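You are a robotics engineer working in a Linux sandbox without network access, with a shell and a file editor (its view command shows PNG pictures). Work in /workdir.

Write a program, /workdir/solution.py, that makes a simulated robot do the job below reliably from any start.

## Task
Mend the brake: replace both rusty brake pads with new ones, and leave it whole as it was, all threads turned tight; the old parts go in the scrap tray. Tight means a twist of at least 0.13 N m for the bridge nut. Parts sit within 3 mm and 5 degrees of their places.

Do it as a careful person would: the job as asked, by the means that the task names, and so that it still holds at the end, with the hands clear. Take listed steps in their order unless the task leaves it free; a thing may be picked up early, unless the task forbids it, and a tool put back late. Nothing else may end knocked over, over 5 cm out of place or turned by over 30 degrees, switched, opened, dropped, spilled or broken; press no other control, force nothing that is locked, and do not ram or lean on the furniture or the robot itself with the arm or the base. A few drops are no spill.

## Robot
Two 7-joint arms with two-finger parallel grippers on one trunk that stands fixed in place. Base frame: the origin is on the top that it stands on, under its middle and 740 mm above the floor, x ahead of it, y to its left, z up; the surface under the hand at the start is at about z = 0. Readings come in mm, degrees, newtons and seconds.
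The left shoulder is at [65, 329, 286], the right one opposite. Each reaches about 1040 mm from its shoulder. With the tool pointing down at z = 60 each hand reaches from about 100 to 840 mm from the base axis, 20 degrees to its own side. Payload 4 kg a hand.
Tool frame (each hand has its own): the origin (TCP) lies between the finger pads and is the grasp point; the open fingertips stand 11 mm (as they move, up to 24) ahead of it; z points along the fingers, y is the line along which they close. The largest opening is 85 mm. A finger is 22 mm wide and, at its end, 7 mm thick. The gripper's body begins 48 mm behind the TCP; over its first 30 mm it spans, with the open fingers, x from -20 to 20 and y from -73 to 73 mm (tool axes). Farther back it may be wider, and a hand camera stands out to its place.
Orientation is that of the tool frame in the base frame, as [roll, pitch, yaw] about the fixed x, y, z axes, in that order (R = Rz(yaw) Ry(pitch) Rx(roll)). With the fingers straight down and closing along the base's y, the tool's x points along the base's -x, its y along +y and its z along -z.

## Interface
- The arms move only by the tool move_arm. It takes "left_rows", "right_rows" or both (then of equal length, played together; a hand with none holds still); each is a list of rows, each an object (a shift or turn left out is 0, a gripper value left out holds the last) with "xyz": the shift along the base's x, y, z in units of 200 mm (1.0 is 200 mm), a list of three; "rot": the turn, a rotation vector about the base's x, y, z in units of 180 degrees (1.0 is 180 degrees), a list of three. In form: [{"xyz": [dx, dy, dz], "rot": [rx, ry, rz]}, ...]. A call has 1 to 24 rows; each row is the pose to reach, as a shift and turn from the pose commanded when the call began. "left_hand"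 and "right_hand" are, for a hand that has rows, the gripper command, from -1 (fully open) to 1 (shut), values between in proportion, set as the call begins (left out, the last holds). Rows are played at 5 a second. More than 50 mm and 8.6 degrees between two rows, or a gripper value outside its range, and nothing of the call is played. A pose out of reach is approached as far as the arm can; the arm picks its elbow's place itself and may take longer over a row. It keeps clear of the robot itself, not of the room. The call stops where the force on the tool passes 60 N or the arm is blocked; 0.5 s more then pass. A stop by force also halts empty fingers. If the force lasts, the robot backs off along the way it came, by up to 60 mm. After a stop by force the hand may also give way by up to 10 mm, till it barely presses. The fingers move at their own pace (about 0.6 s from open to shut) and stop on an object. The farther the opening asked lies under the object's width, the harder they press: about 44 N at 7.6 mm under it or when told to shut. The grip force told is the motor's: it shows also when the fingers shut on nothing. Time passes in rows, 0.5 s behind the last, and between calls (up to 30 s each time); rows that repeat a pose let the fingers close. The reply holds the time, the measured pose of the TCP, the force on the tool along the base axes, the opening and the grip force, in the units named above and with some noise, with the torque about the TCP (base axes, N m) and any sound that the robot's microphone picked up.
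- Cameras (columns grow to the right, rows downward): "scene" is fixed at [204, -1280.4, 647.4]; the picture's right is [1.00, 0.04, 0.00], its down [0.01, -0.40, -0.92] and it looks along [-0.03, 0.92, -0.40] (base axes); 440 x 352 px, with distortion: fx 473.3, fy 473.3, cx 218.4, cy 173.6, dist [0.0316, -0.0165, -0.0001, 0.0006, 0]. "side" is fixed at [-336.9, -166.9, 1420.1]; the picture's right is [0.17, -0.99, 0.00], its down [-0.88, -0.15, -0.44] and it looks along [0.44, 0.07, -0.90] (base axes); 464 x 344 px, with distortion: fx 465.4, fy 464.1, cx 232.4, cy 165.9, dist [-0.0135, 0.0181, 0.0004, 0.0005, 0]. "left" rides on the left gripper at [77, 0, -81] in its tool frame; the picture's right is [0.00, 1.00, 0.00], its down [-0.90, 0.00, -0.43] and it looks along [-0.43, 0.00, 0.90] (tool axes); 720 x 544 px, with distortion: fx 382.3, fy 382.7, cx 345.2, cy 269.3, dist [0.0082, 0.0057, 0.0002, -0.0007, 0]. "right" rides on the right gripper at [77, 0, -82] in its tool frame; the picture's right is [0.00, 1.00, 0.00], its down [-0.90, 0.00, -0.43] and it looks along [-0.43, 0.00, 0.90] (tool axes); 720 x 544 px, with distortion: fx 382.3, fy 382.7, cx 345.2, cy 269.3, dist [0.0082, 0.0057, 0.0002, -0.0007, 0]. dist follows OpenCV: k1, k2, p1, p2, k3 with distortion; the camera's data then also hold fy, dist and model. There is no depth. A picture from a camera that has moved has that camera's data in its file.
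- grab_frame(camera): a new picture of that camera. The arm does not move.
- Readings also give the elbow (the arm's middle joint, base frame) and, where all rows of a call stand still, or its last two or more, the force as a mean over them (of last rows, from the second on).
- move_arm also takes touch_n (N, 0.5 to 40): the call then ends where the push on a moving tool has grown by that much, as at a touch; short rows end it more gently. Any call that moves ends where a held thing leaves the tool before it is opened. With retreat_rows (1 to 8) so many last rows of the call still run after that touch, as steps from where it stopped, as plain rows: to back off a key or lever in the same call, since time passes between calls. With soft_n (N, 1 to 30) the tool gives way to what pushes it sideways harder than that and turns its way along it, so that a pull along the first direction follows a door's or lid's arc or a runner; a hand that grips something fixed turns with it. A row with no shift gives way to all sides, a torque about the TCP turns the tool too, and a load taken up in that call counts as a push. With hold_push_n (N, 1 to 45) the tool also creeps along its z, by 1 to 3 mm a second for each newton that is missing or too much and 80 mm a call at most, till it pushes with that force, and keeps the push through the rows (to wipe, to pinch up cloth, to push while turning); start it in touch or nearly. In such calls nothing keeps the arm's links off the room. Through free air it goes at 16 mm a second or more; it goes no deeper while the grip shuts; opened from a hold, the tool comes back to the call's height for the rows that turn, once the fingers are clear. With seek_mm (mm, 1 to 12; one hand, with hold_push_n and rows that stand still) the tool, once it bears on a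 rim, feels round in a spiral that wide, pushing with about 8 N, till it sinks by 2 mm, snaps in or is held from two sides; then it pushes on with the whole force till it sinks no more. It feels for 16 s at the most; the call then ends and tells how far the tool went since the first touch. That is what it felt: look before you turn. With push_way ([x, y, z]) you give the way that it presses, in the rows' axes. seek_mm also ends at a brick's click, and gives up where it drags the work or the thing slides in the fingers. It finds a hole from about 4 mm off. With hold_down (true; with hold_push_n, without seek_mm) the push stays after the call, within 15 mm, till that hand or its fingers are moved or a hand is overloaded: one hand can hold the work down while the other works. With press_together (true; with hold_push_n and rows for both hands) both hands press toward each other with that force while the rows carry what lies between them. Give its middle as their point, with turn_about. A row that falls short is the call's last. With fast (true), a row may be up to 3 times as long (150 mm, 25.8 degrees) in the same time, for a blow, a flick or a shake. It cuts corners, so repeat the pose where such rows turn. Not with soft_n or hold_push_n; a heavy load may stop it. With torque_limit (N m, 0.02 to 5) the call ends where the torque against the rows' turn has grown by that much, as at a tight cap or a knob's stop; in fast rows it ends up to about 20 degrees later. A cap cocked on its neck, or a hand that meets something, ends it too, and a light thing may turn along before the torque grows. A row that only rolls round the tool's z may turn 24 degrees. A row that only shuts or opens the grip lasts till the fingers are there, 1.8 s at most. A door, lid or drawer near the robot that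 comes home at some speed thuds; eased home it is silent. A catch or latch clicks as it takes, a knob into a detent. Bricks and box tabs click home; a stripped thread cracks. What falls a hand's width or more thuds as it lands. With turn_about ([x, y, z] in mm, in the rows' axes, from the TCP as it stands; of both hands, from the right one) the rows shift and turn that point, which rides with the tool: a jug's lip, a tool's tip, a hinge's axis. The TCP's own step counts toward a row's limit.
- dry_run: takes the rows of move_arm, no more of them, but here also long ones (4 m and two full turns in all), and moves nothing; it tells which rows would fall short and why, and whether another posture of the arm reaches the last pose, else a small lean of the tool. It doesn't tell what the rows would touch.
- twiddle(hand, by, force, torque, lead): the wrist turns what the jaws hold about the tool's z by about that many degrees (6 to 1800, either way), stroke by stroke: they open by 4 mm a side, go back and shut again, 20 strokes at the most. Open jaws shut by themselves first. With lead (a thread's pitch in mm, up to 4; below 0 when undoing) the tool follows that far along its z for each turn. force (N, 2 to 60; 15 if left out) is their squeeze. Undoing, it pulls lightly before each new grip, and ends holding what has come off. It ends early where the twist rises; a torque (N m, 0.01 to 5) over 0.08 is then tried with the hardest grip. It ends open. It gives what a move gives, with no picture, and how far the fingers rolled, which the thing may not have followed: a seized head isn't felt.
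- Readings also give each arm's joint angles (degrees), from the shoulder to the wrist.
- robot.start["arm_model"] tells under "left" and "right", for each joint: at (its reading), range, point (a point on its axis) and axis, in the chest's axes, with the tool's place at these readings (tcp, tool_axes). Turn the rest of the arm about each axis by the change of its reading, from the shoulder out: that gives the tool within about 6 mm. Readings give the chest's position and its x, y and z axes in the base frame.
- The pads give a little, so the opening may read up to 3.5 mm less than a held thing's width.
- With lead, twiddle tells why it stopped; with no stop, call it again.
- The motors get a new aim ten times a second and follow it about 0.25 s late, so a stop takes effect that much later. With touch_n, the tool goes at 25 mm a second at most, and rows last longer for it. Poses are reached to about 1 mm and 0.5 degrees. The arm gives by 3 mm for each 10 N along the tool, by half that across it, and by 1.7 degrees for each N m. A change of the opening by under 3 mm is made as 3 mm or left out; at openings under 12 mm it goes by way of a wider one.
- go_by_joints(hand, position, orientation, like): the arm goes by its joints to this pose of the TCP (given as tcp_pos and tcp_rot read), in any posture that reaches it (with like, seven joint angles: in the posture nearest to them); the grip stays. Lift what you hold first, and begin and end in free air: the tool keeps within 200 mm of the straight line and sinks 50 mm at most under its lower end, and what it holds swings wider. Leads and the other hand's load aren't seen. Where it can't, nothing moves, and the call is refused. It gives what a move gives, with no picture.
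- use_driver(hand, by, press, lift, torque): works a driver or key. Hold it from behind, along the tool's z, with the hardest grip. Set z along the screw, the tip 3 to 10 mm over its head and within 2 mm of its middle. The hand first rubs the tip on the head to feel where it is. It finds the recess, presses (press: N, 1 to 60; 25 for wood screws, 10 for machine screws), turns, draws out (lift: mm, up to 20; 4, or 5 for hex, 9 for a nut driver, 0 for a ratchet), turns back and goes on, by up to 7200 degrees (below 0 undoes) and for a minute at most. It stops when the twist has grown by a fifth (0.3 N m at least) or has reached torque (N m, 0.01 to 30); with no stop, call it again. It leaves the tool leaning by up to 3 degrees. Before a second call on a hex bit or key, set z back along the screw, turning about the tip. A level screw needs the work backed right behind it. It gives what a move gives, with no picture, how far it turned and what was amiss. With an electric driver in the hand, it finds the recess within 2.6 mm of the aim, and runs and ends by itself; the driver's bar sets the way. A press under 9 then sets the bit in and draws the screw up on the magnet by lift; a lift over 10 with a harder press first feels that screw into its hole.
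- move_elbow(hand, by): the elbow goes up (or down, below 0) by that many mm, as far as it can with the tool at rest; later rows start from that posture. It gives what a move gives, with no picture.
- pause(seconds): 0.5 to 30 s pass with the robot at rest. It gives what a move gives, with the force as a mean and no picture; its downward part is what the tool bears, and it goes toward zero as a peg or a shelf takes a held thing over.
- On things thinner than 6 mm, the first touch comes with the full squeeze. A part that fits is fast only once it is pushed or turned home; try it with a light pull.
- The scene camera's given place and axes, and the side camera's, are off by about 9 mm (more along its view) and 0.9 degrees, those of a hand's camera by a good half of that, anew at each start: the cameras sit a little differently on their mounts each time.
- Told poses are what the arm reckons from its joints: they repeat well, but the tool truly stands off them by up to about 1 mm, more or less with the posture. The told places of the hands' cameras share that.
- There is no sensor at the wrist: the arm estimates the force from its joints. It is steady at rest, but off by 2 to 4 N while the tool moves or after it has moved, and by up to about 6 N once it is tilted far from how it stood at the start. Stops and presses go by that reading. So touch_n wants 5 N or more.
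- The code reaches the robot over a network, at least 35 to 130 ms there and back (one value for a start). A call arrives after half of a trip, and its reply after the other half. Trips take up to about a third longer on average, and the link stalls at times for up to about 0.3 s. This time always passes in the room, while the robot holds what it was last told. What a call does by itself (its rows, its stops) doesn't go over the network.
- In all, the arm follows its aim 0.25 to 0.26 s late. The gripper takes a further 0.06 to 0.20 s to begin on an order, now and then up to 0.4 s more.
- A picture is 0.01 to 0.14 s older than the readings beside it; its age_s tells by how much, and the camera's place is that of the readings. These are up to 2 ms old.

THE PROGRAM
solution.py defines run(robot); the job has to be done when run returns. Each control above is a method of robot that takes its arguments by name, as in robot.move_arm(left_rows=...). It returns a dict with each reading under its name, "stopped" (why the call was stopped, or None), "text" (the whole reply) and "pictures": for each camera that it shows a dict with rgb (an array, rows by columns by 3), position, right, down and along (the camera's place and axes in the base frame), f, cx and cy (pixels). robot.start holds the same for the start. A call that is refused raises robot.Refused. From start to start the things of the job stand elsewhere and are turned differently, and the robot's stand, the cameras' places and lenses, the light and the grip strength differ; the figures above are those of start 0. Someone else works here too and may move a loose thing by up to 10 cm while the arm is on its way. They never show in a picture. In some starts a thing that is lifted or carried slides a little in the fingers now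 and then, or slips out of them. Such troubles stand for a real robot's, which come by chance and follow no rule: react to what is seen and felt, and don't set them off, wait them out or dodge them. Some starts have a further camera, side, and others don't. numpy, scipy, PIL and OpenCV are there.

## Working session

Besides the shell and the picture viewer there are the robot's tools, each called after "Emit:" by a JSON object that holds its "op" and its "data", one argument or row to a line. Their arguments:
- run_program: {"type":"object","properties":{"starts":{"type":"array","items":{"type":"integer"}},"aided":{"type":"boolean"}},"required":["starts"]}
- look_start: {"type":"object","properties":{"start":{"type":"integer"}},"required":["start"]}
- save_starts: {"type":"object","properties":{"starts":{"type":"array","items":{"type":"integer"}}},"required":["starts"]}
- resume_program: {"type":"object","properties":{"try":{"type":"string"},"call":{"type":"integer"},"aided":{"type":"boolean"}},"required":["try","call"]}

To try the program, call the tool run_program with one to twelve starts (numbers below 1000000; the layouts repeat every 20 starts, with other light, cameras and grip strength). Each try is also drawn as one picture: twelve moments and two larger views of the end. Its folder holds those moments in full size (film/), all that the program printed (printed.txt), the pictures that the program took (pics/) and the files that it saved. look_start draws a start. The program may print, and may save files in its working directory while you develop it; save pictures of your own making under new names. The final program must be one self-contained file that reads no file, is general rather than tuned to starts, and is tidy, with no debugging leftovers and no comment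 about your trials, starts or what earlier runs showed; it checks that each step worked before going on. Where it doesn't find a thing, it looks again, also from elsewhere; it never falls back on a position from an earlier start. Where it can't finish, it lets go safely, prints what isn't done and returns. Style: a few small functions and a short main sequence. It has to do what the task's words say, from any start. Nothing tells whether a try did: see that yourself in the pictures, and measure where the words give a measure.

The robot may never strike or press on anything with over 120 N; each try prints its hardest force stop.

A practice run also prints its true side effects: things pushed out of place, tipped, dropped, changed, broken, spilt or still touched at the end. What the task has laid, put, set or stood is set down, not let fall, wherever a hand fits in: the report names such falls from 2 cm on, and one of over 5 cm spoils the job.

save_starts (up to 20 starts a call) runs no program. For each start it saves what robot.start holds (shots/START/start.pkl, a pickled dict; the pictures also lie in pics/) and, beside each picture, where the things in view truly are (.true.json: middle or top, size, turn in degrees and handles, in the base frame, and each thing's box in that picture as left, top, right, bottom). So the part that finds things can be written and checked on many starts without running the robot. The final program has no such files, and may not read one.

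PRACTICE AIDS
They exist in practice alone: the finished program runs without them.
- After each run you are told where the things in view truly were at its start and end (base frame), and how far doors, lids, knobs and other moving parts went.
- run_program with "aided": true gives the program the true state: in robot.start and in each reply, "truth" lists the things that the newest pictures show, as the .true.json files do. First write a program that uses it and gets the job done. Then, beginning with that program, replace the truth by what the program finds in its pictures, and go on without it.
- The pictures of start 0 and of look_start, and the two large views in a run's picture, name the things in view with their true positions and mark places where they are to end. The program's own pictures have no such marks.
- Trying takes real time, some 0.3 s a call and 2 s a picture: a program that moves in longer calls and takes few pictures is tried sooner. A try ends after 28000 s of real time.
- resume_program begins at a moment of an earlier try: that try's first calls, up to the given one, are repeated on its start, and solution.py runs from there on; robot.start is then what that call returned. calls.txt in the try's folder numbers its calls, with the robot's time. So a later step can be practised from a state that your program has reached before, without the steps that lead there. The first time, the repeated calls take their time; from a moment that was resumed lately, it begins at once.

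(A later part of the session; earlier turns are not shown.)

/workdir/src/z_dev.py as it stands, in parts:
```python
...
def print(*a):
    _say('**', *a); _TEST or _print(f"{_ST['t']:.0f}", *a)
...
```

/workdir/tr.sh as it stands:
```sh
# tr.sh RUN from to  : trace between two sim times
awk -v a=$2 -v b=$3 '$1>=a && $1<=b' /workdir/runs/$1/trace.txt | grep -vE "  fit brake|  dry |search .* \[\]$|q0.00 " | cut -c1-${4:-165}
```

```bash
cd /workdir; for d in runs/024_start*; do echo "== $d"; grep -vE "^\s*$" $d/printed.txt | cut -c1-160 | tail -25; done; cat src/z_dev.py
```

```text
== runs/024_start25
896 the brake is mended
== runs/024_start26
343 the bridge nut slipped out of the fingers
390 the bridge slipped out of the fingers
673 the clip does not lie as it did
956 the left arm did not get to [385.  30. 132.]
981 the left arm did not get to [385.  30. 132.]
1007 the left arm did not get to [385.  30. 132.]
1210 the brake is mended
== runs/024_start27
200 the bridge nut slipped out of the fingers
645 the new pad slipped out of the fingers
670 the fingers did not shut squarely on the new pad
792 the new pad does not lie as it did
914 the bridge slipped out of the fingers
1320 the brake is mended
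== runs/024_start28
619 the fingers did not shut squarely on the bridge
1073 the brake is mended
== runs/024_start29
766 the bridge slipped out of the fingers
1159 the brake is mended
== runs/024_start30
413 the clip slipped out of the fingers
665 the new pad does not lie as it did
720 the clip does not lie as it did
892 the clip does not lie as it did
973 the fingers did not shut squarely on the clip
1280 the fingers did not shut squarely on the bridge
1620 the brake is mended
== runs/024_start31
212 the bridge nut slipped out of the fingers
541 the new pad does not seem to sit in its seat
774 the right arm did not get to [377.   7.  87.]
1140 the brake is mended
== runs/024_start32
938 the brake is mended
== runs/024_start33
1029 the brake is mended
== runs/024_start34
912 the brake is mended


# ======== development logging only
import pickle as _pk, time as _tm, traceback as _tb, sys as _sys
_DROP = 0
_TEST = None
_LOG = dict(views=[], fits=[], events=[])
_ST = dict(truth=None, t=0, n=0, drop=None)
_F = open('trace.txt', 'w')
_print = print
def _say(*a): _print(f"{_ST['t']:.0f} #{_ST['n']}", *a, file=_F, flush=True)
def print(*a):
    _say('**', *a); _TEST or _print(f"{_ST['t']:.0f}", *a)
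_NAMES = {'brake': 'brake stand', 'bridge': 'black caliper bridge', 'clip': 'pad retainer clip', 'rusty pad': 'rusty brake pad', 'new pad': 'new brake pad'}
def _ri(part, pose): return [r is part.rest_of(pose) for r in part.rests].index(True)
def _err(part, pose):
    L = [t for t in _ST['truth'] or [] if t['name'] == _NAMES.get(part.name, part.name)]
    if not L or pose is None: return ''
    pts = corners(part.shape); c = place(pose, (pts.min(0) + pts.max(0)) / 2)
    t = min(L, key=lambda t: norm(np.array(t['centre']) - c)); k = _ri(part, pose)
    return f"err {np.round(c - t['centre'], 1)} " + (f"rest{k}" if k else f"{wrap(yaw_of(pose) - t['yaw'] - 30 * (part.shape is NUT), part.rests[0].period):.1f}") + (f" TILT {t['tilt']}" if t['tilt'] > 1 else '')
def _rel(b, pose): return np.round((inv(b.stand.pose) @ pose)[:3, 3]).astype(int)
class _Rob:
    def __init__(s, r): s.r = r; s.start = r.start; s.Refused = r.Refused
    def __getattr__(s, k):
        def f(**kw):
            try: r = getattr(s.r, k)(**kw)
            except s.r.Refused as e:
                _say('REFUSED', k, e); raise
            _ST['n'] += 1
            if _TEST and _ST['t'] > 2600: raise SystemError('too long')
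            if r.get('truth') is not None: _ST['truth'] = r['truth']; _watch(r['truth'])
            if 't' in r: _ST['t'] = r['t']
            extra = [l for l in r['text'].split('\n') if not l.startswith(('left_', 'right_', 't:', 'chest', 'left j', 'right j')) and 'as was asked' not in l and 'so far' not in l]
            if k != 'grab_frame' and extra and 'every row' not in extra[0]: _say('  dry' if k == 'dry_run' else '  !!', ' | '.join(extra).replace('the commanded pose is now the measured one', '')[:200])
            _LOG['events'].append(dict(n=_ST['n'], k=k, kw={a: (b if 'rows' not in a else (len(b), b[-1])) for a, b in kw.items()}, r={a: b for a, b in r.items() if a not in ('pictures', 'truth', 'text')}))
            if k == 'grab_frame': _ST['pic'] = {a: b for a, b in r['pictures'][kw['camera']].items() if a != 'rgb'}
            return r
        return f
def _wrap(cls, name, after):
    old = globals()[name] if cls is None else getattr(cls, name)
    def new(*a, **k):
        r = old(*a, **k); after(r, *a, **k); return r
    new.__name__ = name
    if cls is None: globals()[name] = new
    else: setattr(cls, name, new)
def _look(v, arm):
    b = _ST['bench']; v.n = _ST['n']; _ST['qs'] = {}
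    _LOG['views'].append(dict(n=v.n, side=arm.side, T=arm.pose, w=arm.opening, mount=arm.mount, cam=_ST['pic'], truth=_ST['truth'], t=_ST['t'], tag=_ST.get('step'),
        parts=[(p.known, None if p.offset is None else p.pose, 'stand' if p.holder is b.stand else 'arm' if p.holder else None) for p in b.parts]))
_wrap(Arm, 'look', _look)
_wrap(Bench, '__init__', lambda r, b, rob: _ST.update(bench=b))
_wrap(Bench, 'match', lambda r, b, view, part, *a, **k: _ST['qs'].setdefault(part.name, []).append(round(r[0], 2)))
def _q(part): return f"q{max(_ST['qs'].get(part.name, [0])):.2f}"
_track = Bench.track
def _tr(b, view, part, **k):
    try: _track(b, view, part, **k)
    finally: _say(f"  fit {part.name} z{view.tool[2,3]:.0f}", _q(part), f'lead {part.lead:.2f}', _err(part, part.pose))
Bench.track = _tr
_wrap(Bench, 'sits', lambda r, b, v, part: _say('  sits', part.name, r, _ST['qs'][part.name], _err(part, part.pose)))
_wrap(Bench, 'search', lambda r, b, v, part, near, reach, *a: reach > 200 and _say(f"  search {part.name} at {_rel(b, v.tool) if b.stand.offset is not None else ''}", [(round(s, 2), _err(part, p)[4:]) for s, p in r[:2]]))
_wrap(Bench, 'measure', lambda r, b, part, near: _say(f"measure {part.name} {r[0]:.2f} tilt {part.tilt(r[1]):.0f}", _rel(b, r[1]), _err(part, r[1])))
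_wrap(Bench, 'calibrate', lambda r, b: _say('calibrated', b.arm.side, np.round(step_of(b.arm.mount), 2), _err(b.stand, b.stand.pose)))
_wrap(None, 'choose', lambda r, b, part, *a, **k: _say('choose', b.arm.side, part.name, f'w{r[0].width:.0f} rest{_ri(part, part.pose)}>{_ri(part, r[1])} lean {lean_of(part.pose @ r[0].pose):.0f}>{lean_of(r[1] @ r[0].pose):.0f}', 'twist', round(b.arm.twist(part.pose @ r[0].pose)), round(b.arm.twist(r[1] @ r[0].pose)), _rel(b, part.pose), _rel(b, r[1]), f'cpu {_tm.process_time():.0f}'))
def _took(r, b, part, *a):
    _say('  took', part.name, b.arm.opening, b.arm.read('force')); _ST['drop'] = None
    if _ST['rng'].random() < _DROP: _ST['drop'] = _ST['rng'].uniform(25, 260)
    if _ST.get('armed') and part.upright: _ST['armed'] = False; _ST['drop'] = _ST['rng'].uniform(45, 240)
_wrap(None, 'take', _took)
_wrap(None, 'insert', lambda r, b, part, *a: _say('inserted', part.name, round(part.pose[2, 3], 1), b.arm.read('force')))
_wrap(None, 'tighten', lambda r, arm, *a: _say('  tighten', r, arm.read('wrist_torque')[2], arm.pose[2, 3]))
_load = Bench.track_load
def _tl(b, v):
    p = b.arm.load; before = p.offset; _load(b, v)
    _say('  load', p.name, _q(p), np.round(step_of(inv(before) @ p.offset), 1), _err(p, p.pose))
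Bench.track_load = _tl
_SEEN = {}
def _watch(T):
    for t in T:
        if t['name'] in ('brake stand', 'scrap tray', 'slotted pad block', 'black spin-on filter', 'caliper paint can', 'brake leaflet'):
            if t['name'] in _SEEN and norm(np.subtract(_SEEN[t['name']], t['centre'])) > 4: _say('MOVED', t['name'], _SEEN[t['name']], t['centre'], t['yaw'])
            _SEEN[t['name']] = t['centre']
_play = Arm.play
def _pl(arm, steps, opening=None, **limits):
    if arm.load and _ST['drop'] is not None and opening is None:
        way = np.cumsum(norm(np.diff([np.zeros(3)] + [s[:3] for s in steps], axis=0), axis=1))
        if way[-1] > _ST['drop'] and 'hold_push_n' not in limits:
            k = int(np.searchsorted(way, _ST['drop'])); _ST['drop'] = None; part, arm.load = arm.load, None; w = arm.opening
            _play(arm, steps[:k + 1], **limits); _say('INJECTED DROP', part.name, _rel(_ST['bench'], part.pose))
            ahead = [s - steps[k] for s in steps[k + 1:k + 3]] or [np.zeros(6)]
            _play(arm, ahead + ahead[-1:], w + 10); part.lose(); _play(arm, [np.zeros(6)], 0)
            raise Trouble(f'the {part.name} was dropped for the test')
        _ST['drop'] -= way[-1]
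    return _play(arm, steps, opening, **limits)
Arm.play = _pl
_attempt, _run = attempt, run
def attempt(bench, step, *args):
    _ST['step'] = step.__name__ + ' ' + getattr(args[0], 'name', '') if args else step.__name__
    _say('=====', _ST['step'], f'cpu {_tm.process_time():.0f}'); return _attempt(bench, step, *args)
def _loose(b, nut, seat):
    hold, s = fetch(b, nut, seat)
    insert(b, nut, s); release(b.arm, nut); b.seat(nut, s)
def _test(rob):
    b = Bench(rob); out = []
    def do(drop, step, *a):
        _ST['armed'] = drop; t = _ST['t']; ok = attempt(b, step, *a)
        if drop or not ok: out.append(f"{step.__name__[:5]}@{t:.0f}+{_ST['t'] - t:.0f}" + ' FAIL' * (not ok))
        if not ok or _ST['t'] > 1800: raise Trouble('stuck')
    try:
        do(0, Bench.use, b.arms[0]); do(0, Bench.find, b.tray); do(0, remove_nut, b.nuts[0])
        if _TEST == 'nut':
            for i in range(5): do(1, _loose, b.nuts[0], at(STUDS[i % 2 * 0], 0, NUT_FREE)); do(1, remove_nut, b.nuts[0])
            do(0, _loose, b.nuts[0], at(STUDS[0], 0, NUT_FREE))
        else: do(0, remove_nut, b.nuts[1])
        if _TEST == 'bar':
            for i in range(2): do(1, park, b.bridge); do(1, mount, b.bridge, BRIDGE_SEAT)
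            do(0, park, b.bridge)
            for i in range(4): do(1, park, b.clip); do(1, mount, b.clip, CLIP_SEAT)
        if _TEST == 'pad':
            for p in b.new_pads: do(0, Bench.find, p)
            do(0, park, b.bridge); do(0, park, b.clip)
            for p, s in zip(b.old_pads, PAD_SEATS): do(1, scrap, p); do(0, mount, p, s); do(1, scrap, p)
            for p, s in zip(b.new_pads, PAD_SEATS): do(1, mount, p, s)
    except Trouble: pass
    _print(' '.join(out))
def run(robot):
    np.set_printoptions(suppress=True, linewidth=200, legacy='1.25') if np.__version__ >= '2' else np.set_printoptions(suppress=True, linewidth=200)
    _ST['rng'] = np.random.default_rng(int(robot.start['pictures']['left']['rgb'].sum()))
    try: (_test if _TEST else _run)(_Rob(robot))
    except Exception: _say(_tb.format_exc()); _print(_tb.format_exc()[-600:])
    finally: _pk.dump(_LOG, open('log.pkl', 'wb'))
```

```bash
cd /workdir/src; cat a_geom.py b_shapes.py
```

```text
"""Mend the brake: strip the caliper, swap both pads, and build it up again.

Lengths are in mm and angles in degrees. Poses are 4 x 4 matrices. The brake's
frame lies on the table between the studs, x along the bridge, y toward the
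bracket. A part's frame lies in the middle of its underside.
"""
import itertools
from collections import namedtuple
from functools import lru_cache

import cv2
import numpy as np
from scipy.ndimage import map_coordinates
from scipy.spatial import ConvexHull
from scipy.spatial.transform import Rotation

inv, norm = np.linalg.inv, np.linalg.norm


class Trouble(Exception):
    """A step did not work."""


class Missing(Trouble):
    """A thing was sought everywhere in vain."""


# ---------------------------------------------------------------- poses

def wrap(angle, period=360):
    return (angle + period / 2) % period - period / 2


def moved(step):
    """The pose for a shift and a rotation vector, six numbers."""
    pose = np.eye(4)
    pose[:3, :3] = cv2.Rodrigues(np.radians(np.array(step[3:], float)))[0]
    pose[:3, 3] = step[:3]
    return pose


def step_of(pose):
    return np.r_[pose[:3, 3], Rotation.from_matrix(pose[:3, :3]).as_rotvec(degrees=True)]


def at(x=0, y=0, z=0, yaw=0):
    return moved((x, y, z, 0, 0, yaw))


def tool(x, y, z, heading=0, lean=0):
    """The tool pointing down, its camera toward heading, leaning about its closing line."""
    return at(x, y, z, heading) @ moved((0, 0, 0, 180, 0, 0)) @ moved((0, 0, 0, 0, lean, 0))


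def nudged(pose, frame, step):
    """The pose after a step that is given in another frame's axes."""
    return frame @ moved(step) @ inv(frame) @ pose


def above(pose, height):
    return at(z=height) @ pose


def yaw_of(pose):
    return np.degrees(np.arctan2(pose[1, 0], pose[0, 0]))


def heading_of(pose):
    return np.degrees(np.arctan2(pose[0, 1], -pose[1, 1]))


def lean_of(pose):
    return np.degrees(np.arccos(min(1, abs(pose[2, 2]))))


def apart(a, b):
    return norm(a[:2, 3] - b[:2, 3])


def place(pose, points):
    return np.asarray(points, float) @ pose[:3, :3].T + pose[:3, 3]


# ---------------------------------------------------------------- shapes

TINTS = {'red': (1, -.5, -.5), 'blue': (-.8, 0, .8), 'yellow': (.4, .4, -.8),
         'black': (-.4, -.4, -.4), 'not red': (-1, .5, .5)}


class Solid:
    """A convex piece. If it is drawn, its outline is sought where its tint falls off, or else at any edge."""

    def __init__(self, points, colour=None, drawn=True):
        self.points, self.colour, self.drawn = np.array(points, float), colour, drawn
        self.tint = TINTS.get(colour, (0, 0, 0))
        self.flat = np.ptp(self.points, axis=0).min() == 0
        self.planes = None if self.flat else np.unique(ConvexHull(self.points).equations.round(4), axis=0)

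    def holds_any(self, points):
        return not self.flat and (points @ self.planes[:, :3].T + self.planes[:, 3] < -1).all(1).any()


def box(xs, ys, zs):
    return list(itertools.product(xs, ys, zs))


def ring(radius, z, x=0, y=0, sides=20):
    return [(x + radius * np.cos(a), y + radius * np.sin(a), z) for a in np.arange(sides) * 2 * np.pi / sides]


def corners(shape):
    return np.vstack([solid.points for solid in shape])


def gripper_shape(opening):
    w = opening / 2
    tip = np.sqrt(57.15 ** 2 - (w - 5) ** 2) - 32.1
    return [Solid(np.array(points) * (1, side, 1)) for side in (-1, 1) for points in (
        box((-11, 11), (w, w + 7), (tip, tip - 38)) + box((-8, 8), [w + 16], (tip - 8, tip - 38)),
        box((-14, 14), (w + 2, w + 25), [tip - 33]) + box((-20, 20), (5, 75), [-60]))]


@lru_cache
def hand_points(opening):
    """Points all over the fingers, the camera and the wrist."""
    pieces = [solid.points for solid in gripper_shape(opening)]
    pieces += [box((55, 95), (-18, 18), (-115, -75)), box((-20, 20), (-65, 65), (-60, -85)),
               box((-65, -30), (-20, 20), (-85, -130)), box((30, 80), (-50, 50), (-165, -205)),
               ring(45, -85, sides=8) + ring(50, -360, sides=8)]
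    return np.vstack([np.linspace(a, b, 4) for piece in pieces for a, b in itertools.combinations(piece, 2)])


def pad_shape(colour):
    return [Solid(box((-30, 30), (-7, -2), (0, 40)), colour), Solid(box((-12, 12), (-7, -2), (40, 68)), colour),
            Solid(box((-27, 27), (-2, 7), (2, 38)))]


WRIST = (0, 0, -309)
STUDS = (-47, 47)
STAND = [Solid(box((-61.5, 61.5), (-41.3, 41.3), (104, 153.8)), 'red'),
         Solid(box((-30.8, 30.8), (-19.6, 19.6), [154]), 'not red'),
         Solid(box((-110.2, 110.2), (-70.2, 80.2), (0, 7.5)), 'black'),
         Solid(box((-41, 41), (42, 56), (0, 140)), 'black', drawn=False),
         Solid(box((-72, 72), (-5, 5), (25, 125)), 'steel', drawn=False),
         *[Solid(ring(7, 7, x, 46, 8) + ring(7, 14, x, 46, 8), 'steel', drawn=False) for x in (-56, 56)],
         *[Solid(ring(4, 154, x) + ring(4, 179, x) + ring(3.3, 180, x), 'steel') for x in STUDS]]
BRIDGE = [Solid(box((-62, 62), (-11, 11), (0, 12)), 'black'), *[Solid(ring(5, 12, x)) for x in STUDS]]
CLIP = [Solid(box((-78, 78), (-10, 10), (0, 2)), 'steel'),
        *[Solid(box((s * 76, s * 78), (-10, 10), (0, 20)), 'steel') for s in (-1, 1)],
        *[Solid(ring(5, 2, x)) for x in STUDS]]
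NUT = [Solid(ring(9.9, 0, sides=6) + ring(9.9, 20.5, sides=6)), Solid(box((-4.95, 4.95), [8.6], (.5, 20)), 'steel'),
       Solid(ring(9.9, 20.5, sides=6), 'steel'),
       Solid(ring(7, 19, sides=12) + ring(5.5, 22, sides=12) + ring(2, 24, sides=12), 'steel', drawn=False)]
TRAY = [Solid([p for x, y, _ in box((-75, 75), (-55, 55), [0])
               for p in ring(10, 35, x, y, 8) + ring(5, 0, x, y, 8)], 'yellow')]
TRAY_WALLS = [Solid(box(xs, ys, (0, 35))) for s in (-1, 1)
              for xs, ys in (((s * 79, s * 85), (-65, 65)), ((-85, 85), (s * 59, s * 65)))]

NUT_SEATS = [at(x, 0, 168) for x in STUDS]
PAD_SEATS = [at(0, -12, 111), at(0, 12, 111, 180)]
CLIP_SEAT, BRIDGE_SEAT = at(z=154), at(z=156)
NUT_FREE = 175.5


# ---------------------------------------------------------------- parts, and the ways to hold them

Rest = namedtuple('Rest', 'pose period holds')
ACROSS, ALONG = (0, 180), (90, 270)
LEANS, SLANTS = (0, -15, 15, -30, 30), (0, -20, 20, -40, 40, -50, 50)
PLAY = 12


class Hold(namedtuple('Hold', 'pose width spare', defaults=[False])):
    @property
    def opening(self):
        return self.width + (PLAY / 2 if self.spare else PLAY)


def holds(x, y, floor, width, headings, leans=(0,)):
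    """Tool poses with the fingertips at x and y and their lowest corner at the height floor."""
    return [Hold(tool(x, y, floor + 11 * (np.cos(slant) + abs(np.sin(slant))), heading, lean) @ at(z=-13), width)
            for heading in headings for lean, slant in zip(leans, np.radians(leans))]


def spare_holds(xs, *details):
    """Holds that get a part out of a tight place but are not fit for its seat."""
    return [hold._replace(spare=True) for x in xs for hold in holds(x, *details)]


class Part:
    """A thing of the job. It lies on the table (no holder), in the tray, sits on the stand, or rides in a hand.

    Its rests are the ways in which it can lie, upright first. Each is given by its roll, the turn after which
    it looks the same again, and the holds that take it there. Its seat guides it over its depth. Its lead
    tells how far the views favour its pose over the one turned end for end.
    """

    def __init__(self, name, colour, shape, *rests, depth=0, body=None):
        self.name, self.colour, self.shape, self.depth, self.body = name, colour, shape, depth, body or shape
        self.holder, self.offset, self.seat, self.known, self.lead = None, None, None, False, 0
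        self.rolls = [rest[0] for rest in rests]
        self.rests = [Rest(pose, period, [hold._replace(pose=inv(pose) @ hold.pose) for hold in grips])
                      for pose, (_, period, grips) in zip(map(self.rolled, self.rolls), rests)]
        self.low, self.high = corners(shape).min(0), corners(shape).max(0)
        self.size = (self.high - self.low).max()
        self.movable, self.long = bool(self.rests[0].holds), self.size > 100

    def rolled(self, roll, pitch=0):
        """The pose in which the part, turned so, touches the floor, centred unless it is upright."""
        pose = moved((0, 0, 0, roll, 0, 0)) @ moved((0, 0, 0, 0, pitch, 0))
        _, ys, zs = place(pose, corners(self.shape[:3])).T
        return at(0, -(ys.min() + ys.max()) / 2 * (roll != 0), -zs.min()) @ pose

    def tumbles(self):
        """Ways to lie askew."""
        pitches = (0, -15, 15) if self.long else (0, -30, 30, -60, 60, -90, 90)
        rolls = range(min(self.rolls), max(self.rolls) + 1, 30)
        return [Rest(self.rolled(roll, pitch), 360, []) for roll in rolls for pitch in pitches]

    def meets(self, points):
        points = place(inv(self.pose), points)
        points = points[((points > self.low) & (points < self.high)).all(1)]
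        return any(solid.holds_any(points) for solid in self.body)

    @property
    def pose(self):
        return self.offset if self.holder is None else self.holder.pose @ self.offset

    def put(self, pose, holder=None):
        self.holder, self.offset, self.known = holder, pose if holder is None else inv(holder.pose) @ pose, True

    def lose(self):
        self.put(self.pose)
        self.known, self.lead = False, .05

    def rest_of(self, pose):
        return max(self.rests, key=lambda rest: rest.pose[2, :3] @ pose[2, :3])

    @property
    def rest(self):
        return self.rest_of(self.pose)

    @property
    def upright(self):
        return self.rest is self.rests[0]

    def tilt(self, pose):
        return lean_of(pose @ inv(self.rest_of(pose).pose))

    @property
    def level(self):
        return self.tilt(self.pose) < 3

    @property
    def holds(self):
        return [hold for rest in self.rests if rest is self.rest or self.tilt(self.pose) > 20 for hold in rest.holds]

    def base(self, pose):
        """The level frame right under the part in this pose."""
        under = pose @ inv(self.rest_of(pose).pose)
        return at(*under[:3, 3], yaw_of(under))

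    def either_way(self, pose):
        """This pose and, unless that is the same, the one turned end for end about the part's main piece."""
        middle = at(*place(pose, corners(self.shape[:2]).mean(0)))
        return [pose, nudged(pose, middle, (0, 0, 0, 0, 0, 180))][:1 + (self.rest_of(pose).period == 360)]

    def same(self, pose, other):
        """Whether the part lies about alike in these two poses."""
        steps = [step_of(inv(pose) @ alike) for alike in self.turns(other)]
        return any(norm(step[:3]) < 12 and norm(step[3:]) < 40 for step in steps)

    def turns(self, pose):
        """All poses in which the upright part looks as it does in this one."""
        return [pose @ at(yaw=yaw) for yaw in range(0, 360, self.rests[0].period)]


def make_nut():
    flats = range(0, 360, 60)
    standing = holds(0, 0, 3.5, 17, flats) + spare_holds([0], 0, 9, 17, flats, (0, -25, 25))
    lying = holds(0, -8, 2, 19.8, ALONG, SLANTS) + holds(0, -2.5, 2, 24, ACROSS, LEANS)
    lying += spare_holds((-5, 5), -2.5, 2, 24, ACROSS) + spare_holds([0], -1, 2, 29, range(45, 360, 90), LEANS)
    return Part('bridge nut', 'steel', NUT, (0, 60, standing), (90, 360, lying), depth=4.5)


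def make_bridge():
    flat = holds(-27, 0, 2, 22, [0]) + holds(27, 0, 2, 22, [180]) + spare_holds((-50, 0, 50), 0, 2, 22, ACROSS, LEANS)
    on_edge = holds(0, 0, 13, 12, ACROSS) + spare_holds((-50, 0, 50), 0, 11, 12, ACROSS, LEANS)
    return Part('bridge', 'black', BRIDGE, (0, 180, flat), (90, 180, on_edge), depth=24)


def make_clip():
    flat = holds(-74, 0, 1.3, 20, [0]) + holds(74, 0, 1.3, 20, [180])
    flat += spare_holds((-74, 74), 0, 5, 20, ACROSS, LEANS) + spare_holds((-77, 77), 0, 5, 2, ALONG, LEANS)
    on_edge = holds(0, 9, 13, 2, ACROSS) + spare_holds((-30, 0, 30, -60, 60), 9, 11, 2, ACROSS, LEANS)
    arched = holds(0, 0, 13, 20, ACROSS) + spare_holds((-70, -35, 35, 70), 0, 11, 20, ACROSS, LEANS)
    return Part('clip', 'steel', CLIP, (0, 180, flat), (90, 360, on_edge), (180, 180, arched), depth=26)


def make_pad(name, colour):
    standing = holds(0, -4.5, 47, 5, ACROSS, (*LEANS, -60, 60, -90, 90)) + holds(0, -4.5, 47, 24, ALONG, LEANS)
    lying = [(90 * s, 360, holds(0, -26 * s, floor, 24, ALONG, SLANTS) + spare_holds([0], 14 * s, 2, 60, ALONG, SLANTS)
              + spare_holds([0], 0, floor, 68, ACROSS, SLANTS) + spare_holds((-25, 25), 14 * s, 2, 40, ACROSS, SLANTS))
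             for s, floor in ((1, 1.2), (-1, 2))]
    return Part(name, colour, pad_shape(colour), (0, 360, standing), *lying, depth=43)
```

```bash
cd /workdir/src; cat c_fit.py d_find.py
```

```text
# ---------------------------------------------------------------- fitting shapes to pictures

class View:
    """A picture of a hand camera, with the tool's pose and the things that may hide others."""

    def __init__(self, picture, arm):
        self.rgb = cv2.GaussianBlur(picture['rgb'].astype(np.float32), (0, 0), 0.8)
        self.focus = np.array([picture['f'], picture.get('fy', picture['f'])])
        self.centre = np.array([picture['cx'], picture['cy']])
        self.dist = np.array(picture.get('dist', np.zeros(5)), float)
        self.arm, self.tool = arm, arm.pose
        self.hiders, self.masks = [(gripper_shape(arm.opening), self.tool)], None

    @property
    def camera(self):
        return self.tool @ self.arm.mount

    def project(self, points, camera=None):
        p = place(inv(self.camera if camera is None else camera), points)
        x, y = p[:, :2].T / np.maximum(p[:, 2], 1)
        k1, k2, p1, p2 = self.dist[:4]
        rr = np.minimum(x * x + y * y, 4)
        gain = 1 + k1 * rr + k2 * rr * rr + 2 * (p1 * y + p2 * x)
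        return np.c_[x * gain + p2 * rr, y * gain + p1 * rr] * self.focus + self.centre

    def on_level(self, pixels, z):
        """Where the rays through these pixels meet the height z."""
        matrix = np.c_[np.diag([*self.focus, 0])[:, :2], [*self.centre, 1]]
        flat = cv2.undistortPoints(np.array(pixels, float).reshape(-1, 1, 2), matrix, self.dist)[:, 0]
        rays, eye = np.c_[flat, np.ones(len(flat))] @ self.camera[:3, :3].T, self.camera[:3, 3]
        return eye + rays * ((z - eye[2]) / np.minimum(rays[:, 2], -1e-3))[:, None]

    def shows(self, pixels, margin=3):
        return np.all((pixels > margin) & (pixels < np.array(self.rgb.shape[1::-1]) - 1 - margin), axis=-1)

    def colours(self, pixels):
        where = np.moveaxis(pixels, -1, 0)[::-1]
        return np.stack([map_coordinates(self.rgb[..., c], where, order=1, mode='nearest') for c in range(3)], -1)

    def mask(self, colour):
        self.masks = self.masks or colour_masks(self.rgb)
        return self.masks[colour]

    def hidden(self, points, solids, pose, margin):
        points, eye = place(inv(pose), points), place(inv(pose), self.camera[:3, 3])
        result = np.zeros(len(points), bool)
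        for planes in (s.planes for s in solids if not s.flat):
            start = points @ planes[:, :3].T + planes[:, 3] - margin
            slope = (eye - points) @ planes[:, :3].T + 1e-9
            enter = np.where(slope < 0, -start / slope, 0).max(1).clip(0)
            result |= enter < np.where(slope > 0, -start / slope, 1).min(1).clip(None, 1)
        return result

    def outline(self, shape, pose):
        """The shape's visible outline: points in its own frame, outward normals in the picture, tints."""
        found = []
        for solid in (s for s in shape if s.drawn):
            pixels = self.project(place(pose, solid.points))
            loop = cv2.convexHull(pixels.astype(np.float32), returnPoints=False)[:, 0]
            sides = np.roll(pixels[loop], -1, 0) - pixels[loop]
            lengths = norm(sides, axis=1) + 1e-9
            count = int(np.clip(lengths.sum() / 3, 8, 160))
            along = (np.arange(count) + .5) * lengths.sum() / count
            i = np.searchsorted(lengths.cumsum(), along)
            share = ((lengths.cumsum()[i] - along) / lengths[i])[:, None]
            points = solid.points[loop[i]] * share + solid.points[np.roll(loop, -1)[i]] * (1 - share)
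            world = place(pose, points)
            seen = self.shows(self.project(world))
            seen &= ~self.hidden(world, [s for s in shape if s is not solid], pose, -.2 if solid.flat else .2)
            nearer = world + (self.camera[:3, 3] - world) * .015
            for solids, where in self.hiders:
                seen &= ~self.hidden(nearer, solids, where, .8)
            normals = sides[i][:, ::-1] * (1, -1) / lengths[i, None]
            found.append(np.c_[points, normals, np.tile(solid.tint, (count, 1))][seen])
        return np.split(np.vstack(found), (3, 5), axis=1)

    def contrast(self, pixels, normals, tints, gap=1.0):
        """How sharply the tint falls off across the outline at these pixels."""
        fall = self.colours(pixels - gap * normals) - self.colours(pixels + gap * normals)
        return np.where(tints.any(-1), (fall * tints).sum(-1), norm(fall, axis=-1) * .6)

    def edges(self, shape, pose, reach):
        """Outline points with the edge found within reach pixels of each, and how clear it is."""
        points, normals, tints = self.outline(shape, pose)
        offsets = np.arange(-reach - .5, reach + .6, .5)
        pixels = self.project(place(pose, points))
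        rise = self.contrast(pixels[:, None] + offsets[:, None] * normals[:, None], normals[:, None], tints[:, None])
        before, here, after = rise[:, :-2], rise[:, 1:-1], rise[:, 2:]
        clear = np.where((here >= before) & (here > after), saturate(here), 0)
        i, k = np.arange(len(points)), (clear * np.exp(-.5 * (offsets[1:-1] / reach) ** 2)).argmax(1)
        shift = offsets[k + 1] + (.25 * (after - before) / (2 * here - before - after + 1e-6))[i, k].clip(-.25, .25)
        return points, normals, pixels + shift[:, None] * normals, clear[i, k]


def saturate(contrast):
    return np.maximum(contrast - 4, 0) / (np.maximum(contrast - 4, 0) + 8)


def sweep(view, shape, pose, frame, spans):
    """The pose, within these spans of the frame's axes, whose outline lies best on edges."""
    points, normals, tints = (a[::1 + len(a) // 120] for a in view.outline(shape, pose))
    if len(points) < 8:
        return pose
    pixels, spans = view.project(place(pose, points)), np.array(spans)
    free = np.flatnonzero(spans)
    rates = np.array([view.project(place(nudged(pose, frame, np.eye(6)[k]), points)) - pixels for k in free])
    counts = (np.abs(rates).mean(1).max(1) * spans[free] / 1.5).clip(1, 8).astype(int)
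    steps = np.array(list(itertools.product(*[np.linspace(-1, 1, 2 * n + 1) for n in counts])))
    scores = saturate(view.contrast(pixels + np.tensordot(steps * spans[free], rates, 1), normals, tints, 1.5))
    best = np.zeros(6)
    best[free] = steps[(scores.mean(1) - .03 * (steps ** 2).sum(1)).argmax()]
    return nudged(pose, frame, best * spans)


def fit(views, shape, pose, frame, spread, mount_spread=(0,) * 6, starts=None):
    """Refine a pose, and the camera's mount if asked; give the share of its outline that lies on edges, and it."""
    arm = views[0].arm
    scale, origin, mount = np.r_[spread, mount_spread], pose, arm.mount
    free, state = np.flatnonzero(scale), np.zeros(12)

    def misses(state):
        where, camera = nudged(origin, frame, state[:6]), mount @ moved(state[6:])
        return np.concatenate([((view.project(place(where, points), view.tool @ camera) - edge) * normals).sum(1)
                               for view, (points, normals, edge, _) in zip(views, matches)])

    for reach in (4, 4, 3, 2):
        matches = [view.edges(shape, start, reach) for view, start in zip(views, starts or [pose] * len(views))]
        clear = np.concatenate([match[3] for match in matches])
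        if len(clear) < 12:
            return 0., pose
        miss, change = misses(state), np.zeros(len(free))
        rates = np.array([(misses(state + .05 * np.eye(12)[k]) - miss) / .05 for k in free]).T
        for width in np.geomspace(40 if starts else reach, reach / 4, 7):
            weighted = rates.T * clear / (1 + ((miss + rates @ change) / width) ** 2) ** 2 / 4
            change = -np.linalg.solve(weighted @ rates + np.diag(scale[free] ** -2.),
                                      weighted @ miss + state[free] / scale[free] ** 2)
        state[free] += change
        pose, arm.mount, starts = nudged(origin, frame, state[:6]), mount @ moved(state[6:]), None
    return np.sum((np.abs(misses(state)) < 1) & (clear > .3)) / (len(clear) + 10), pose


# ---------------------------------------------------------------- finding things by their colour

def colour_masks(sharp):
    """The pixels of each colour. Green is the table's; steel is grey that stands out from what is round it."""
    rgb = cv2.GaussianBlur(sharp, (0, 0), 1) + 2
    around = cv2.medianBlur(rgb.clip(1, 255).astype(np.uint8), 71).astype(np.float32)
    r, g, b = np.moveaxis(rgb / rgb[..., 1:2], -1, 0)
    light = rgb[..., 1]
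    greenish = (r < .96) & (b < .98) & (light > 50)
    table = np.median(np.dstack([r, light, b])[greenish], 0) if greenish.sum() > 500 else (.86, 125, .85)
    redder, bluer = r - table[0], b - table[2]
    green = (.7 * redder + .3 * bluer < .075) & (np.abs(.3 * redder - .7 * bluer) < .15) & (light > 25)
    bright = ~green & (light > 1.3 * around[..., 1])
    unlike = ~green & (np.abs(r - around[..., 0] / around[..., 1]) > .07) & (light > .7 * table[1])
    glint = sharp.mean(2) > 1.2 * np.maximum(cv2.medianBlur(sharp.mean(2).astype(np.uint8), 15), .8 * table[1])
    return {'green': green & ~glint,
            'red': (r > 1.47) & (np.abs(1 - b) < .13 * r) & (r * light > 45),
            'rust': (r > 1.27) & (r < 1.8) & (b > .64) & (b < .88),
            'blue': (r < .76 * b) & (b > 1.18) & (b * light > 35),
            'yellow': (b < .47) & (r < 1.67) & (light > 45),
            'black': ~green & (r < 1.25) & (bluer > 0) & (light < .85 * table[1]),
            'steel': (r < 1.35) & (b > .6) & (b < 1.3) & (bright | unlike | glint)}


def paint(canvas, polygons, value):
    for pixels in polygons:
        cv2.fillConvexPoly(canvas, cv2.convexHull((pixels * 16).astype(np.int32)), value, shift=4)
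    return canvas


def stencil(view, part, pose, scale):
    """Weights that reward a part's colour on it and punish it round it, and their corner in the scaled picture."""
    eye = place(inv(pose), view.camera[:3, 3])
    solids = sorted(part.shape, key=lambda solid: -norm(solid.points.mean(0) - eye))
    hulls = [view.project(place(pose, solid.points)) * scale for solid in solids]
    mirrors = [solid.flat and np.ptp(place(pose, solid.points)[:, 2]) > 4 for solid in solids]
    coloured = [solid.colour == part.colour and not mirror for solid, mirror in zip(solids, mirrors)]
    own = np.vstack(list(itertools.compress(hulls, coloured)))
    corner = np.floor(own.min(0)) - 6
    inside = np.zeros((own.max(0) - corner + 7).astype(int).clip(13, 200)[::-1], np.float32)
    for hull, value in zip(hulls, coloured):
        paint(inside, [hull - corner], int(value))
    rim = cv2.dilate(inside, np.ones((9, 9))) - cv2.dilate(inside, np.ones((3, 3)))
    return inside / max(inside.sum(), 1) - rim / max(rim.sum(), 1), corner.astype(int)


def patches(view, colour):
    """The mask of a colour, undecided on known things of that colour; the size and middle of each patch in it."""
    known, eye = np.zeros(view.rgb.shape[:2], np.uint8), view.camera[:3, 3]
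    pieces = [(place(pose, solid.points), solid.colour == colour or index == 0)
              for index, (shape, pose) in enumerate(view.hiders) for solid in shape
              if index == 0 or solid.colour in (colour, 'red', 'black')]
    for points, alike in sorted(pieces, key=lambda piece: -norm(piece[0].mean(0) - eye)):
        paint(known, [view.project(points)], int(alike))
    mask = np.where(cv2.dilate(known, np.ones((3, 3))), .5, view.mask(colour)).astype(np.float32)
    joined = cv2.morphologyEx((mask == 1).astype(np.uint8), cv2.MORPH_CLOSE, np.ones((5, 5)))
    _, _, stats, centres = cv2.connectedComponentsWithStats(joined)
    return mask, stats[1:], centres[1:]


def guesses(view, part, rests, floor, wanted):
    """Rough poses of a part on a floor with their scores, one for each rest and each patch at a wanted place."""
    mask, stats, centres = patches(view, part.colour)
    points = corners([solid for solid in part.shape if solid.colour == part.colour])
    middle, size, found = (points.min(0) + points.max(0)) / 2, np.ptp(points, axis=0).max(), []
    for rest, (stat, centre) in itertools.product(rests, zip(stats, centres)):
        level = floor + place(rest.pose, middle)[2]
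        spot = view.on_level([centre], level)[0]
        span = size * view.focus[0] / norm(spot - view.camera[:3, 3])
        if not .3 < stat[2:4].max() / span < 3 or stat[4] < max(20, span ** 2 / 100) or not wanted(spot):
            continue
        scale = min(1, 80 / span)
        small = np.pad(cv2.resize(mask, None, fx=scale, fy=scale, interpolation=cv2.INTER_AREA), 400,
                       constant_values=.5)
        reach, tried = int(span * scale * .6), []
        for yaw in range(0, rest.period, 5 if part.long else 10):
            turn = at(z=floor, yaw=yaw) @ rest.pose
            pose = at(*(spot - place(turn, middle))[:2]) @ turn
            weights, corner = stencil(view, part, pose, scale)
            left, top = (corner + 400 - reach).clip(0, np.array(small.shape[::-1]) - 300)
            area = small[top:top + weights.shape[0] + 2 * reach, left:left + weights.shape[1] + 2 * reach]
            _, score, _, offset = cv2.minMaxLoc(cv2.matchTemplate(area, weights, cv2.TM_CCORR))
            pixel = centre + (np.array(offset) - reach) / scale
            tried.append((score, at(*(view.on_level([pixel], level)[0] - spot)[:2]) @ pose))
        found.append(max(tried, key=lambda t: t[0]))
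    return found


def cover(view, part, pose):
    """How well the part's colour in the picture agrees with this pose, from -1 to 1."""
    weights, corner = stencil(view, part, pose, 1)
    size = np.array(weights.shape[::-1])
    middle = tuple(corner + (size - 1) / 2)
    return (weights * cv2.getRectSubPix(patches(view, part.colour)[0], tuple(size), middle)).sum()


def bore(view, pose):
    """How plainly a lying nut shows its dark bore where this pose has it; below zero if it is missing there."""
    eye = place(inv(pose), view.camera[:3, 3])
    light = np.median(view.colours(view.project(place(pose, ring(2.2, 0))))) / np.median(view.rgb[::8, ::8])
    return max(0, -eye[2] / norm(eye)) * max(-1, 1 - 2 * light)
```

```bash
cd /workdir; cat > tq.py <<'E'
import pickle,sys,numpy as np
for run in sys.argv[1:]:
    L=pickle.load(open(f'runs/{run}/log.pkl','rb')); E=[e for e in L['events'] if 'left_tcp_pos' in e['r']]; print('==',run)
    for i,e in enumerate(E):
        if 'torque' not in (e['r']['stopped'] or ''): continue
        r=e['r']; idle=E[i+2]['r']['left_wrist_torque'][2]
        line=f"#{e['n']} z{r['left_tcp_pos'][2]:.1f} T{r['left_wrist_torque'][2]} idle {idle} grip {E[i+3]['r']['left_wrist_torque'][2]-idle:.2f}:"
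        for f in E[i+4:i+10]:
            rows=f['kw'].get('left_rows')
            if not rows or abs(rows[1]['rot'][2]*180+3)>.1: break
            line+=f" {f['r']['left_wrist_torque'][2]-idle:.2f}(w{f['r']['left_gripper_width']})"
        print(line)
E
python3 tq.py $(ls runs | grep ^024_) 2>&1 | cut -c1-200
```

```text
== 024_start25
#428 z194.5 T-0.37 idle -0.07 grip -0.01: 0.48(w16.8) 0.46(w16.8)
#489 z194.6 T0.2 idle 0.02 grip 0.07: -0.02(w16.8) 0.06(w16.8) 0.09(w16.8) 0.41(w16.8) 0.45(w17.1)
== 024_start26
#517 z193.4 T-0.28 idle 0.03 grip 0.03: 0.25(w17.0) 0.42(w17.0) 0.44(w17.0)
#658 z195.1 T-0.47 idle -0.01 grip -0.13: 0.43(w16.6) 0.69(w17.0)
== 024_start27
#679 z193.7 T-0.29 idle 0.0 grip -0.05: 0.23(w17.2) 0.26(w17.2) 0.26(w17.2) 0.52(w17.2) 0.51(w17.6)
#746 z194.2 T-0.42 idle -0.06 grip -0.16: 0.41(w17.2) 0.53(w17.2)
== 024_start28
#438 z200.0 T0.01 idle 0.0 grip -0.01: -0.02(w16.8) -0.11(w16.8) -0.14(w16.8) -0.07(w16.8) -0.02(w16.8) -0.10(w16.8)
#450 z199.1 T0.2 idle 0.21 grip -0.01: 0.13(w16.8) 0.17(w16.8) 0.00(w16.8) -0.19(w16.8) -0.18(w16.8) -0.23(w16.8)
#462 z198.1 T0.01 idle 0.02 grip 0.00: 0.08(w16.8) 0.04(w16.8) 0.06(w16.8) 0.02(w16.8) 0.06(w16.8) -0.08(w16.8)
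#480 z195.6 T0.14 idle 0.16 grip 0.01: 0.02(w16.8) -0.15(w16.8) -0.09(w16.8) -0.19(w16.8) -0.08(w16.8) -0.06(w16.8)
#492 z194.8 T0.2 idle 0.2 grip 0.00: -0.09(w16.8) -0.16(w16.8) -0.18(w16.8) -0.25(w16.8) -0.27(w16.8) -0.29(w16.8)
#507 z193.5 T-0.44 idle -0.04 grip -0.14: -0.01(w17.2) 0.41(w16.8) 0.70(w17.2)
#545 z201.3 T0.09 idle 0.11 grip -0.02: -0.07(w16.8) -0.11(w16.8) -0.17(w16.8) -0.20(w16.8) -0.16(w16.8) -0.16(w16.8)
#560 z200.8 T0.15 idle 0.16 grip -0.01: -0.09(w16.8) -0.09(w16.8) -0.01(w16.8) -0.01(w16.8) -0.12(w16.8) -0.16(w16.8)
#578 z199.0 T-0.03 idle -0.03 grip 0.00: 0.05(w16.8) -0.04(w16.8) -0.20(w16.8) -0.11(w16.8) -0.09(w16.8) -0.06(w16.8)
#596 z197.1 T0.02 idle 0.01 grip 0.00: 0.08(w16.8) 0.12(w16.8) -0.02(w16.8) -0.16(w16.8) -0.12(w16.8) -0.17(w16.8)
#611 z196.4 T-0.14 idle -0.13 grip -0.01: -0.02(w16.8) 0.12(w16.8) 0.21(w16.8) 0.13(w16.8) 0.15(w16.8) 0.12(w16.8)
#623 z196.5 T-0.49 idle -0.15 grip -0.35: -0.05(w16.8) 0.52(w17.2) 0.50(w17.6)
== 024_start29
#553 z194.0 T0.57 idle 0.33 grip 0.16: 0.56(w18.4) 0.26(w18.9) 0.25(w18.9) 0.17(w19.2) 0.07(w19.2) 0.18(w19.7)
#565 z192.8 T0.47 idle 0.17 grip 0.08: 0.51(w17.6) 0.46(w18.1)
#624 z197.6 T0.22 idle 0.19 grip -0.02: -0.03(w16.7) -0.01(w16.7) -0.13(w16.7) -0.17(w16.7) -0.20(w16.7) -0.14(w16.7)
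#639 z196.2 T0.13 idle 0.02 grip 0.13: 0.48(w17.6) 0.42(w18.1)
== 024_start30
#920 z193.9 T-0.33 idle 0.02 grip -0.01: 0.42(w16.8) 0.54(w17.2)
#984 z194.1 T-0.23 idle 0.07 grip -0.10: 0.50(w17.2) 0.61(w17.2)
== 024_start31
#558 z194.3 T-0.57 idle -0.23 grip -0.10: 0.59(w16.8) 0.41(w17.2)
#622 z193.7 T-0.57 idle -0.14 grip -0.12: 0.37(w17.2) 0.53(w17.2)
== 024_start32
#438 z197.4 T0.08 idle 0.1 grip -0.01: -0.13(w16.8) -0.07(w16.8) -0.12(w16.8) -0.06(w16.8) -0.08(w16.8) -0.07(w16.8)
#459 z194.6 T-0.51 idle 0.14 grip -0.24: 0.07(w16.8) 0.26(w17.2) 0.43(w17.7) 0.47(w17.7)
#525 z194.2 T0.04 idle 0.08 grip 0.11: 0.64(w17.2) 0.54(w17.7)
== 024_start33
#480 z194.8 T-0.48 idle -0.19 grip -0.03: 0.45(w16.8) 0.58(w17.2)
#538 z195.5 T-0.03 idle -0.02 grip -0.01: 0.05(w16.8) 0.02(w16.8) -0.05(w16.8) -0.07(w16.8) -0.12(w16.8) -0.01(w16.8)
#553 z193.9 T-0.53 idle -0.13 grip -0.05: 0.43(w17.2) 0.65(w17.2)
== 024_start34
#430 z194.9 T-0.5 idle -0.13 grip -0.07: 0.48(w17.2) 0.48(w17.2)
#494 z194.3 T-0.49 idle -0.19 grip -0.09: 0.49(w16.8) 0.63(w17.2)
```

```bash
cd /workdir; sh tr.sh 024_start26 925 1075 190; echo; sh tr.sh 024_start28 560 680 190
```

```text
926 #523   tighten True 0.47 193.3
928 #525 ===== mount_nut bridge nut cpu 54
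943 #534   fit bridge nut z55 q0.62 lead 0.40 
953 #537 choose left bridge nut w20 rest1>0 lean 40>50 twist 8 -81 [-101  148    9] [-70 220   0] cpu 60
956 #538   !! left hand out of reach, approached as far as the arm can: row 6 (row 6: joint 6 at its end (1 is at the shoulder); short by 9.0 mm and 2.0 degrees)
956 #538 ** the left arm did not get to [385.  30. 132.]
958 #540   !! left hand out of reach, approached as far as the arm can: row 1 (row 1: joint 6 at its end (1 is at the shoulder); short by 5.0 mm and 1.0 degrees)
959 #541   !! left hand out of reach, approached as far as the arm can: row 1 (row 1: joint 6 at its end (1 is at the shoulder); short by 5.0 mm and 0.0 degrees)
960 #542   !! left hand out of reach, approached as far as the arm can: row 2 (row 2: joint 6 at its end (1 is at the shoulder); short by 5.0 mm and 1.0 degrees)
962 #544   !! left hand out of reach, approached as far as the arm can: row 1 (row 1: joint 6 at its end (1 is at the shoulder); short by 31.0 mm and 0.0 degrees)
978 #551 choose left bridge nut w20 rest1>0 lean 40>50 twist 8 -81 [-101  148    9] [-70 220   0] cpu 67
981 #552   !! left hand out of reach, approached as far as the arm can: row 6 (row 6: joint 6 at its end (1 is at the shoulder); short by 8.0 mm and 2.0 degrees)
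981 #552 ** the left arm did not get to [385.  30. 132.]
984 #554   !! left hand out of reach, approached as far as the arm can: row 1 (row 1: joint 6 at its end (1 is at the shoulder); short by 7.0 mm and 0.0 degrees)
985 #555   !! left hand out of reach, approached as far as the arm can: row 1 (row 1: joint 6 at its end (1 is at the shoulder); short by 4.0 mm and 1.0 degrees)
986 #556   !! left hand out of reach, approached as far as the arm can: row 2 (row 2: joint 6 at its end (1 is at the shoulder); short by 6.0 mm and 1.0 degrees)
988 #559   !! left hand out of reach, approached as far as the arm can: row 1 (row 1: joint 6 at its end (1 is at the shoulder); short by 32.0 mm and 0.0 degrees)
1005 #566 choose left bridge nut w20 rest1>0 lean 40>50 twist 8 -81 [-101  148    9] [-70 220   0] cpu 74
1007 #567   !! left hand out of reach, approached as far as the arm can: row 6 (row 6: joint 6 at its end (1 is at the shoulder); short by 7.0 mm and 1.0 degrees)
1007 #567 ** the left arm did not get to [385.  30. 132.]
1009 #569   !! left hand out of reach, approached as far as the arm can: row 1 (row 1: joint 6 at its end (1 is at the shoulder); short by 4.0 mm and 0.0 degrees)
1010 #570   !! left hand out of reach, approached as far as the arm can: row 1 (row 1: joint 6 at its end (1 is at the shoulder); short by 4.0 mm and 1.0 degrees)
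1011 #571   !! left hand out of reach, approached as far as the arm can: row 2 (row 2: joint 6 at its end (1 is at the shoulder); short by 6.0 mm and 1.0 degrees)
1013 #574   !! left hand out of reach, approached as far as the arm can: row 1 (row 1: joint 6 at its end (1 is at the shoulder); short by 32.0 mm and 1.0 degrees)
1030 #581 choose left bridge nut w20 rest1>0 lean 40>50 twist 8 -81 [-101  148    9] [-70 220   0] cpu 80
1036 #583   fit bridge nut z132 q0.68 lead 0.40 
1040 #586   fit bridge nut z61 q0.69 lead 0.40 
1046 #591   took bridge nut 19.6 [0.3 0.4 1.1]
1050 #594   load bridge nut q0.70 [-0.   0.5 -0.   0.  -0.   0. ] 
1054 #596   load bridge nut q0.47 [-0.  -0.  -0.4 -0.  -0.  -0. ] 
1060 #602   fit bridge nut z67 q0.46 lead 0.40 
1071 #605 choose left bridge nut w17 rest0>0 lean 0>0 twist -19 -18 [-71 220   0] [ 47   0 176] cpu 85
1074 #607   fit bridge nut z137 q0.58 lead 0.40 

560 #320   sits new pad True [0.71, 0.22, 0.22] 
560 #320 ===== mount clip cpu 31
566 #323 choose left clip w20 rest0>0 lean 0>0 twist 90 -50 [-300  169    0] [  0   0 154] cpu 32
570 #325   fit clip z136 q0.92 lead 0.40 
574 #328   fit clip z65 q0.88 lead 0.40 
580 #333   took clip 20.0 [-0.2  1.3  1.6]
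583 #336   load clip q0.80 [ 0.8  0.2 -0.5  0.  -0.5 -0.1] 
590 #339   load clip q0.83 [-0.5  0.2  0.9  0.   0.5 -0. ] 
592 #341   load clip q0.82 [0.  0.  0.2 0.  0.2 0. ] 
598 #345 inserted clip 154.3 [0.  1.7 1.9]
599 #348   sits clip True [0.91, 0.52, 0.39] 
599 #348 ===== mount bridge cpu 35
606 #351 choose left bridge w22 rest0>0 lean 0>0 twist -80 -43 [-130  240    0] [  0   0 156] cpu 36
608 #353   fit bridge z137 q0.64 lead 0.40 
613 #356   fit bridge z66 q0.68 lead 0.40 
619 #361 ** the fingers did not shut squarely on the bridge
640 #369   search bridge at [-128  243  401] [(1.5, ''), (0.89, '')]
644 #375 measure bridge 1.57 tilt 0 [-70 285   0] 
651 #378 choose left bridge w22 rest0>0 lean 0>0 twist -71 -43 [-70 285   0] [  0   0 156] cpu 39
654 #380   fit bridge z136 q0.62 lead 0.05 
658 #383   fit bridge z66 q0.66 lead 0.05 
664 #388   took bridge 22.0 [0.1 1.2 0.9]
667 #391   load bridge q0.65 [ 0.5 -0.3 -1.4 -0.1 -2.6 -0.1] 
671 #393   load bridge q0.73 [-0.  -0.1  0.1 -0.   0.1 -0.2] 
673 #395   load bridge q0.72 [ 0.  -0.   0.  -0.   0.1 -0.1] 
679 #399 inserted bridge 156.1 [0.2 0.6 1.4]
```

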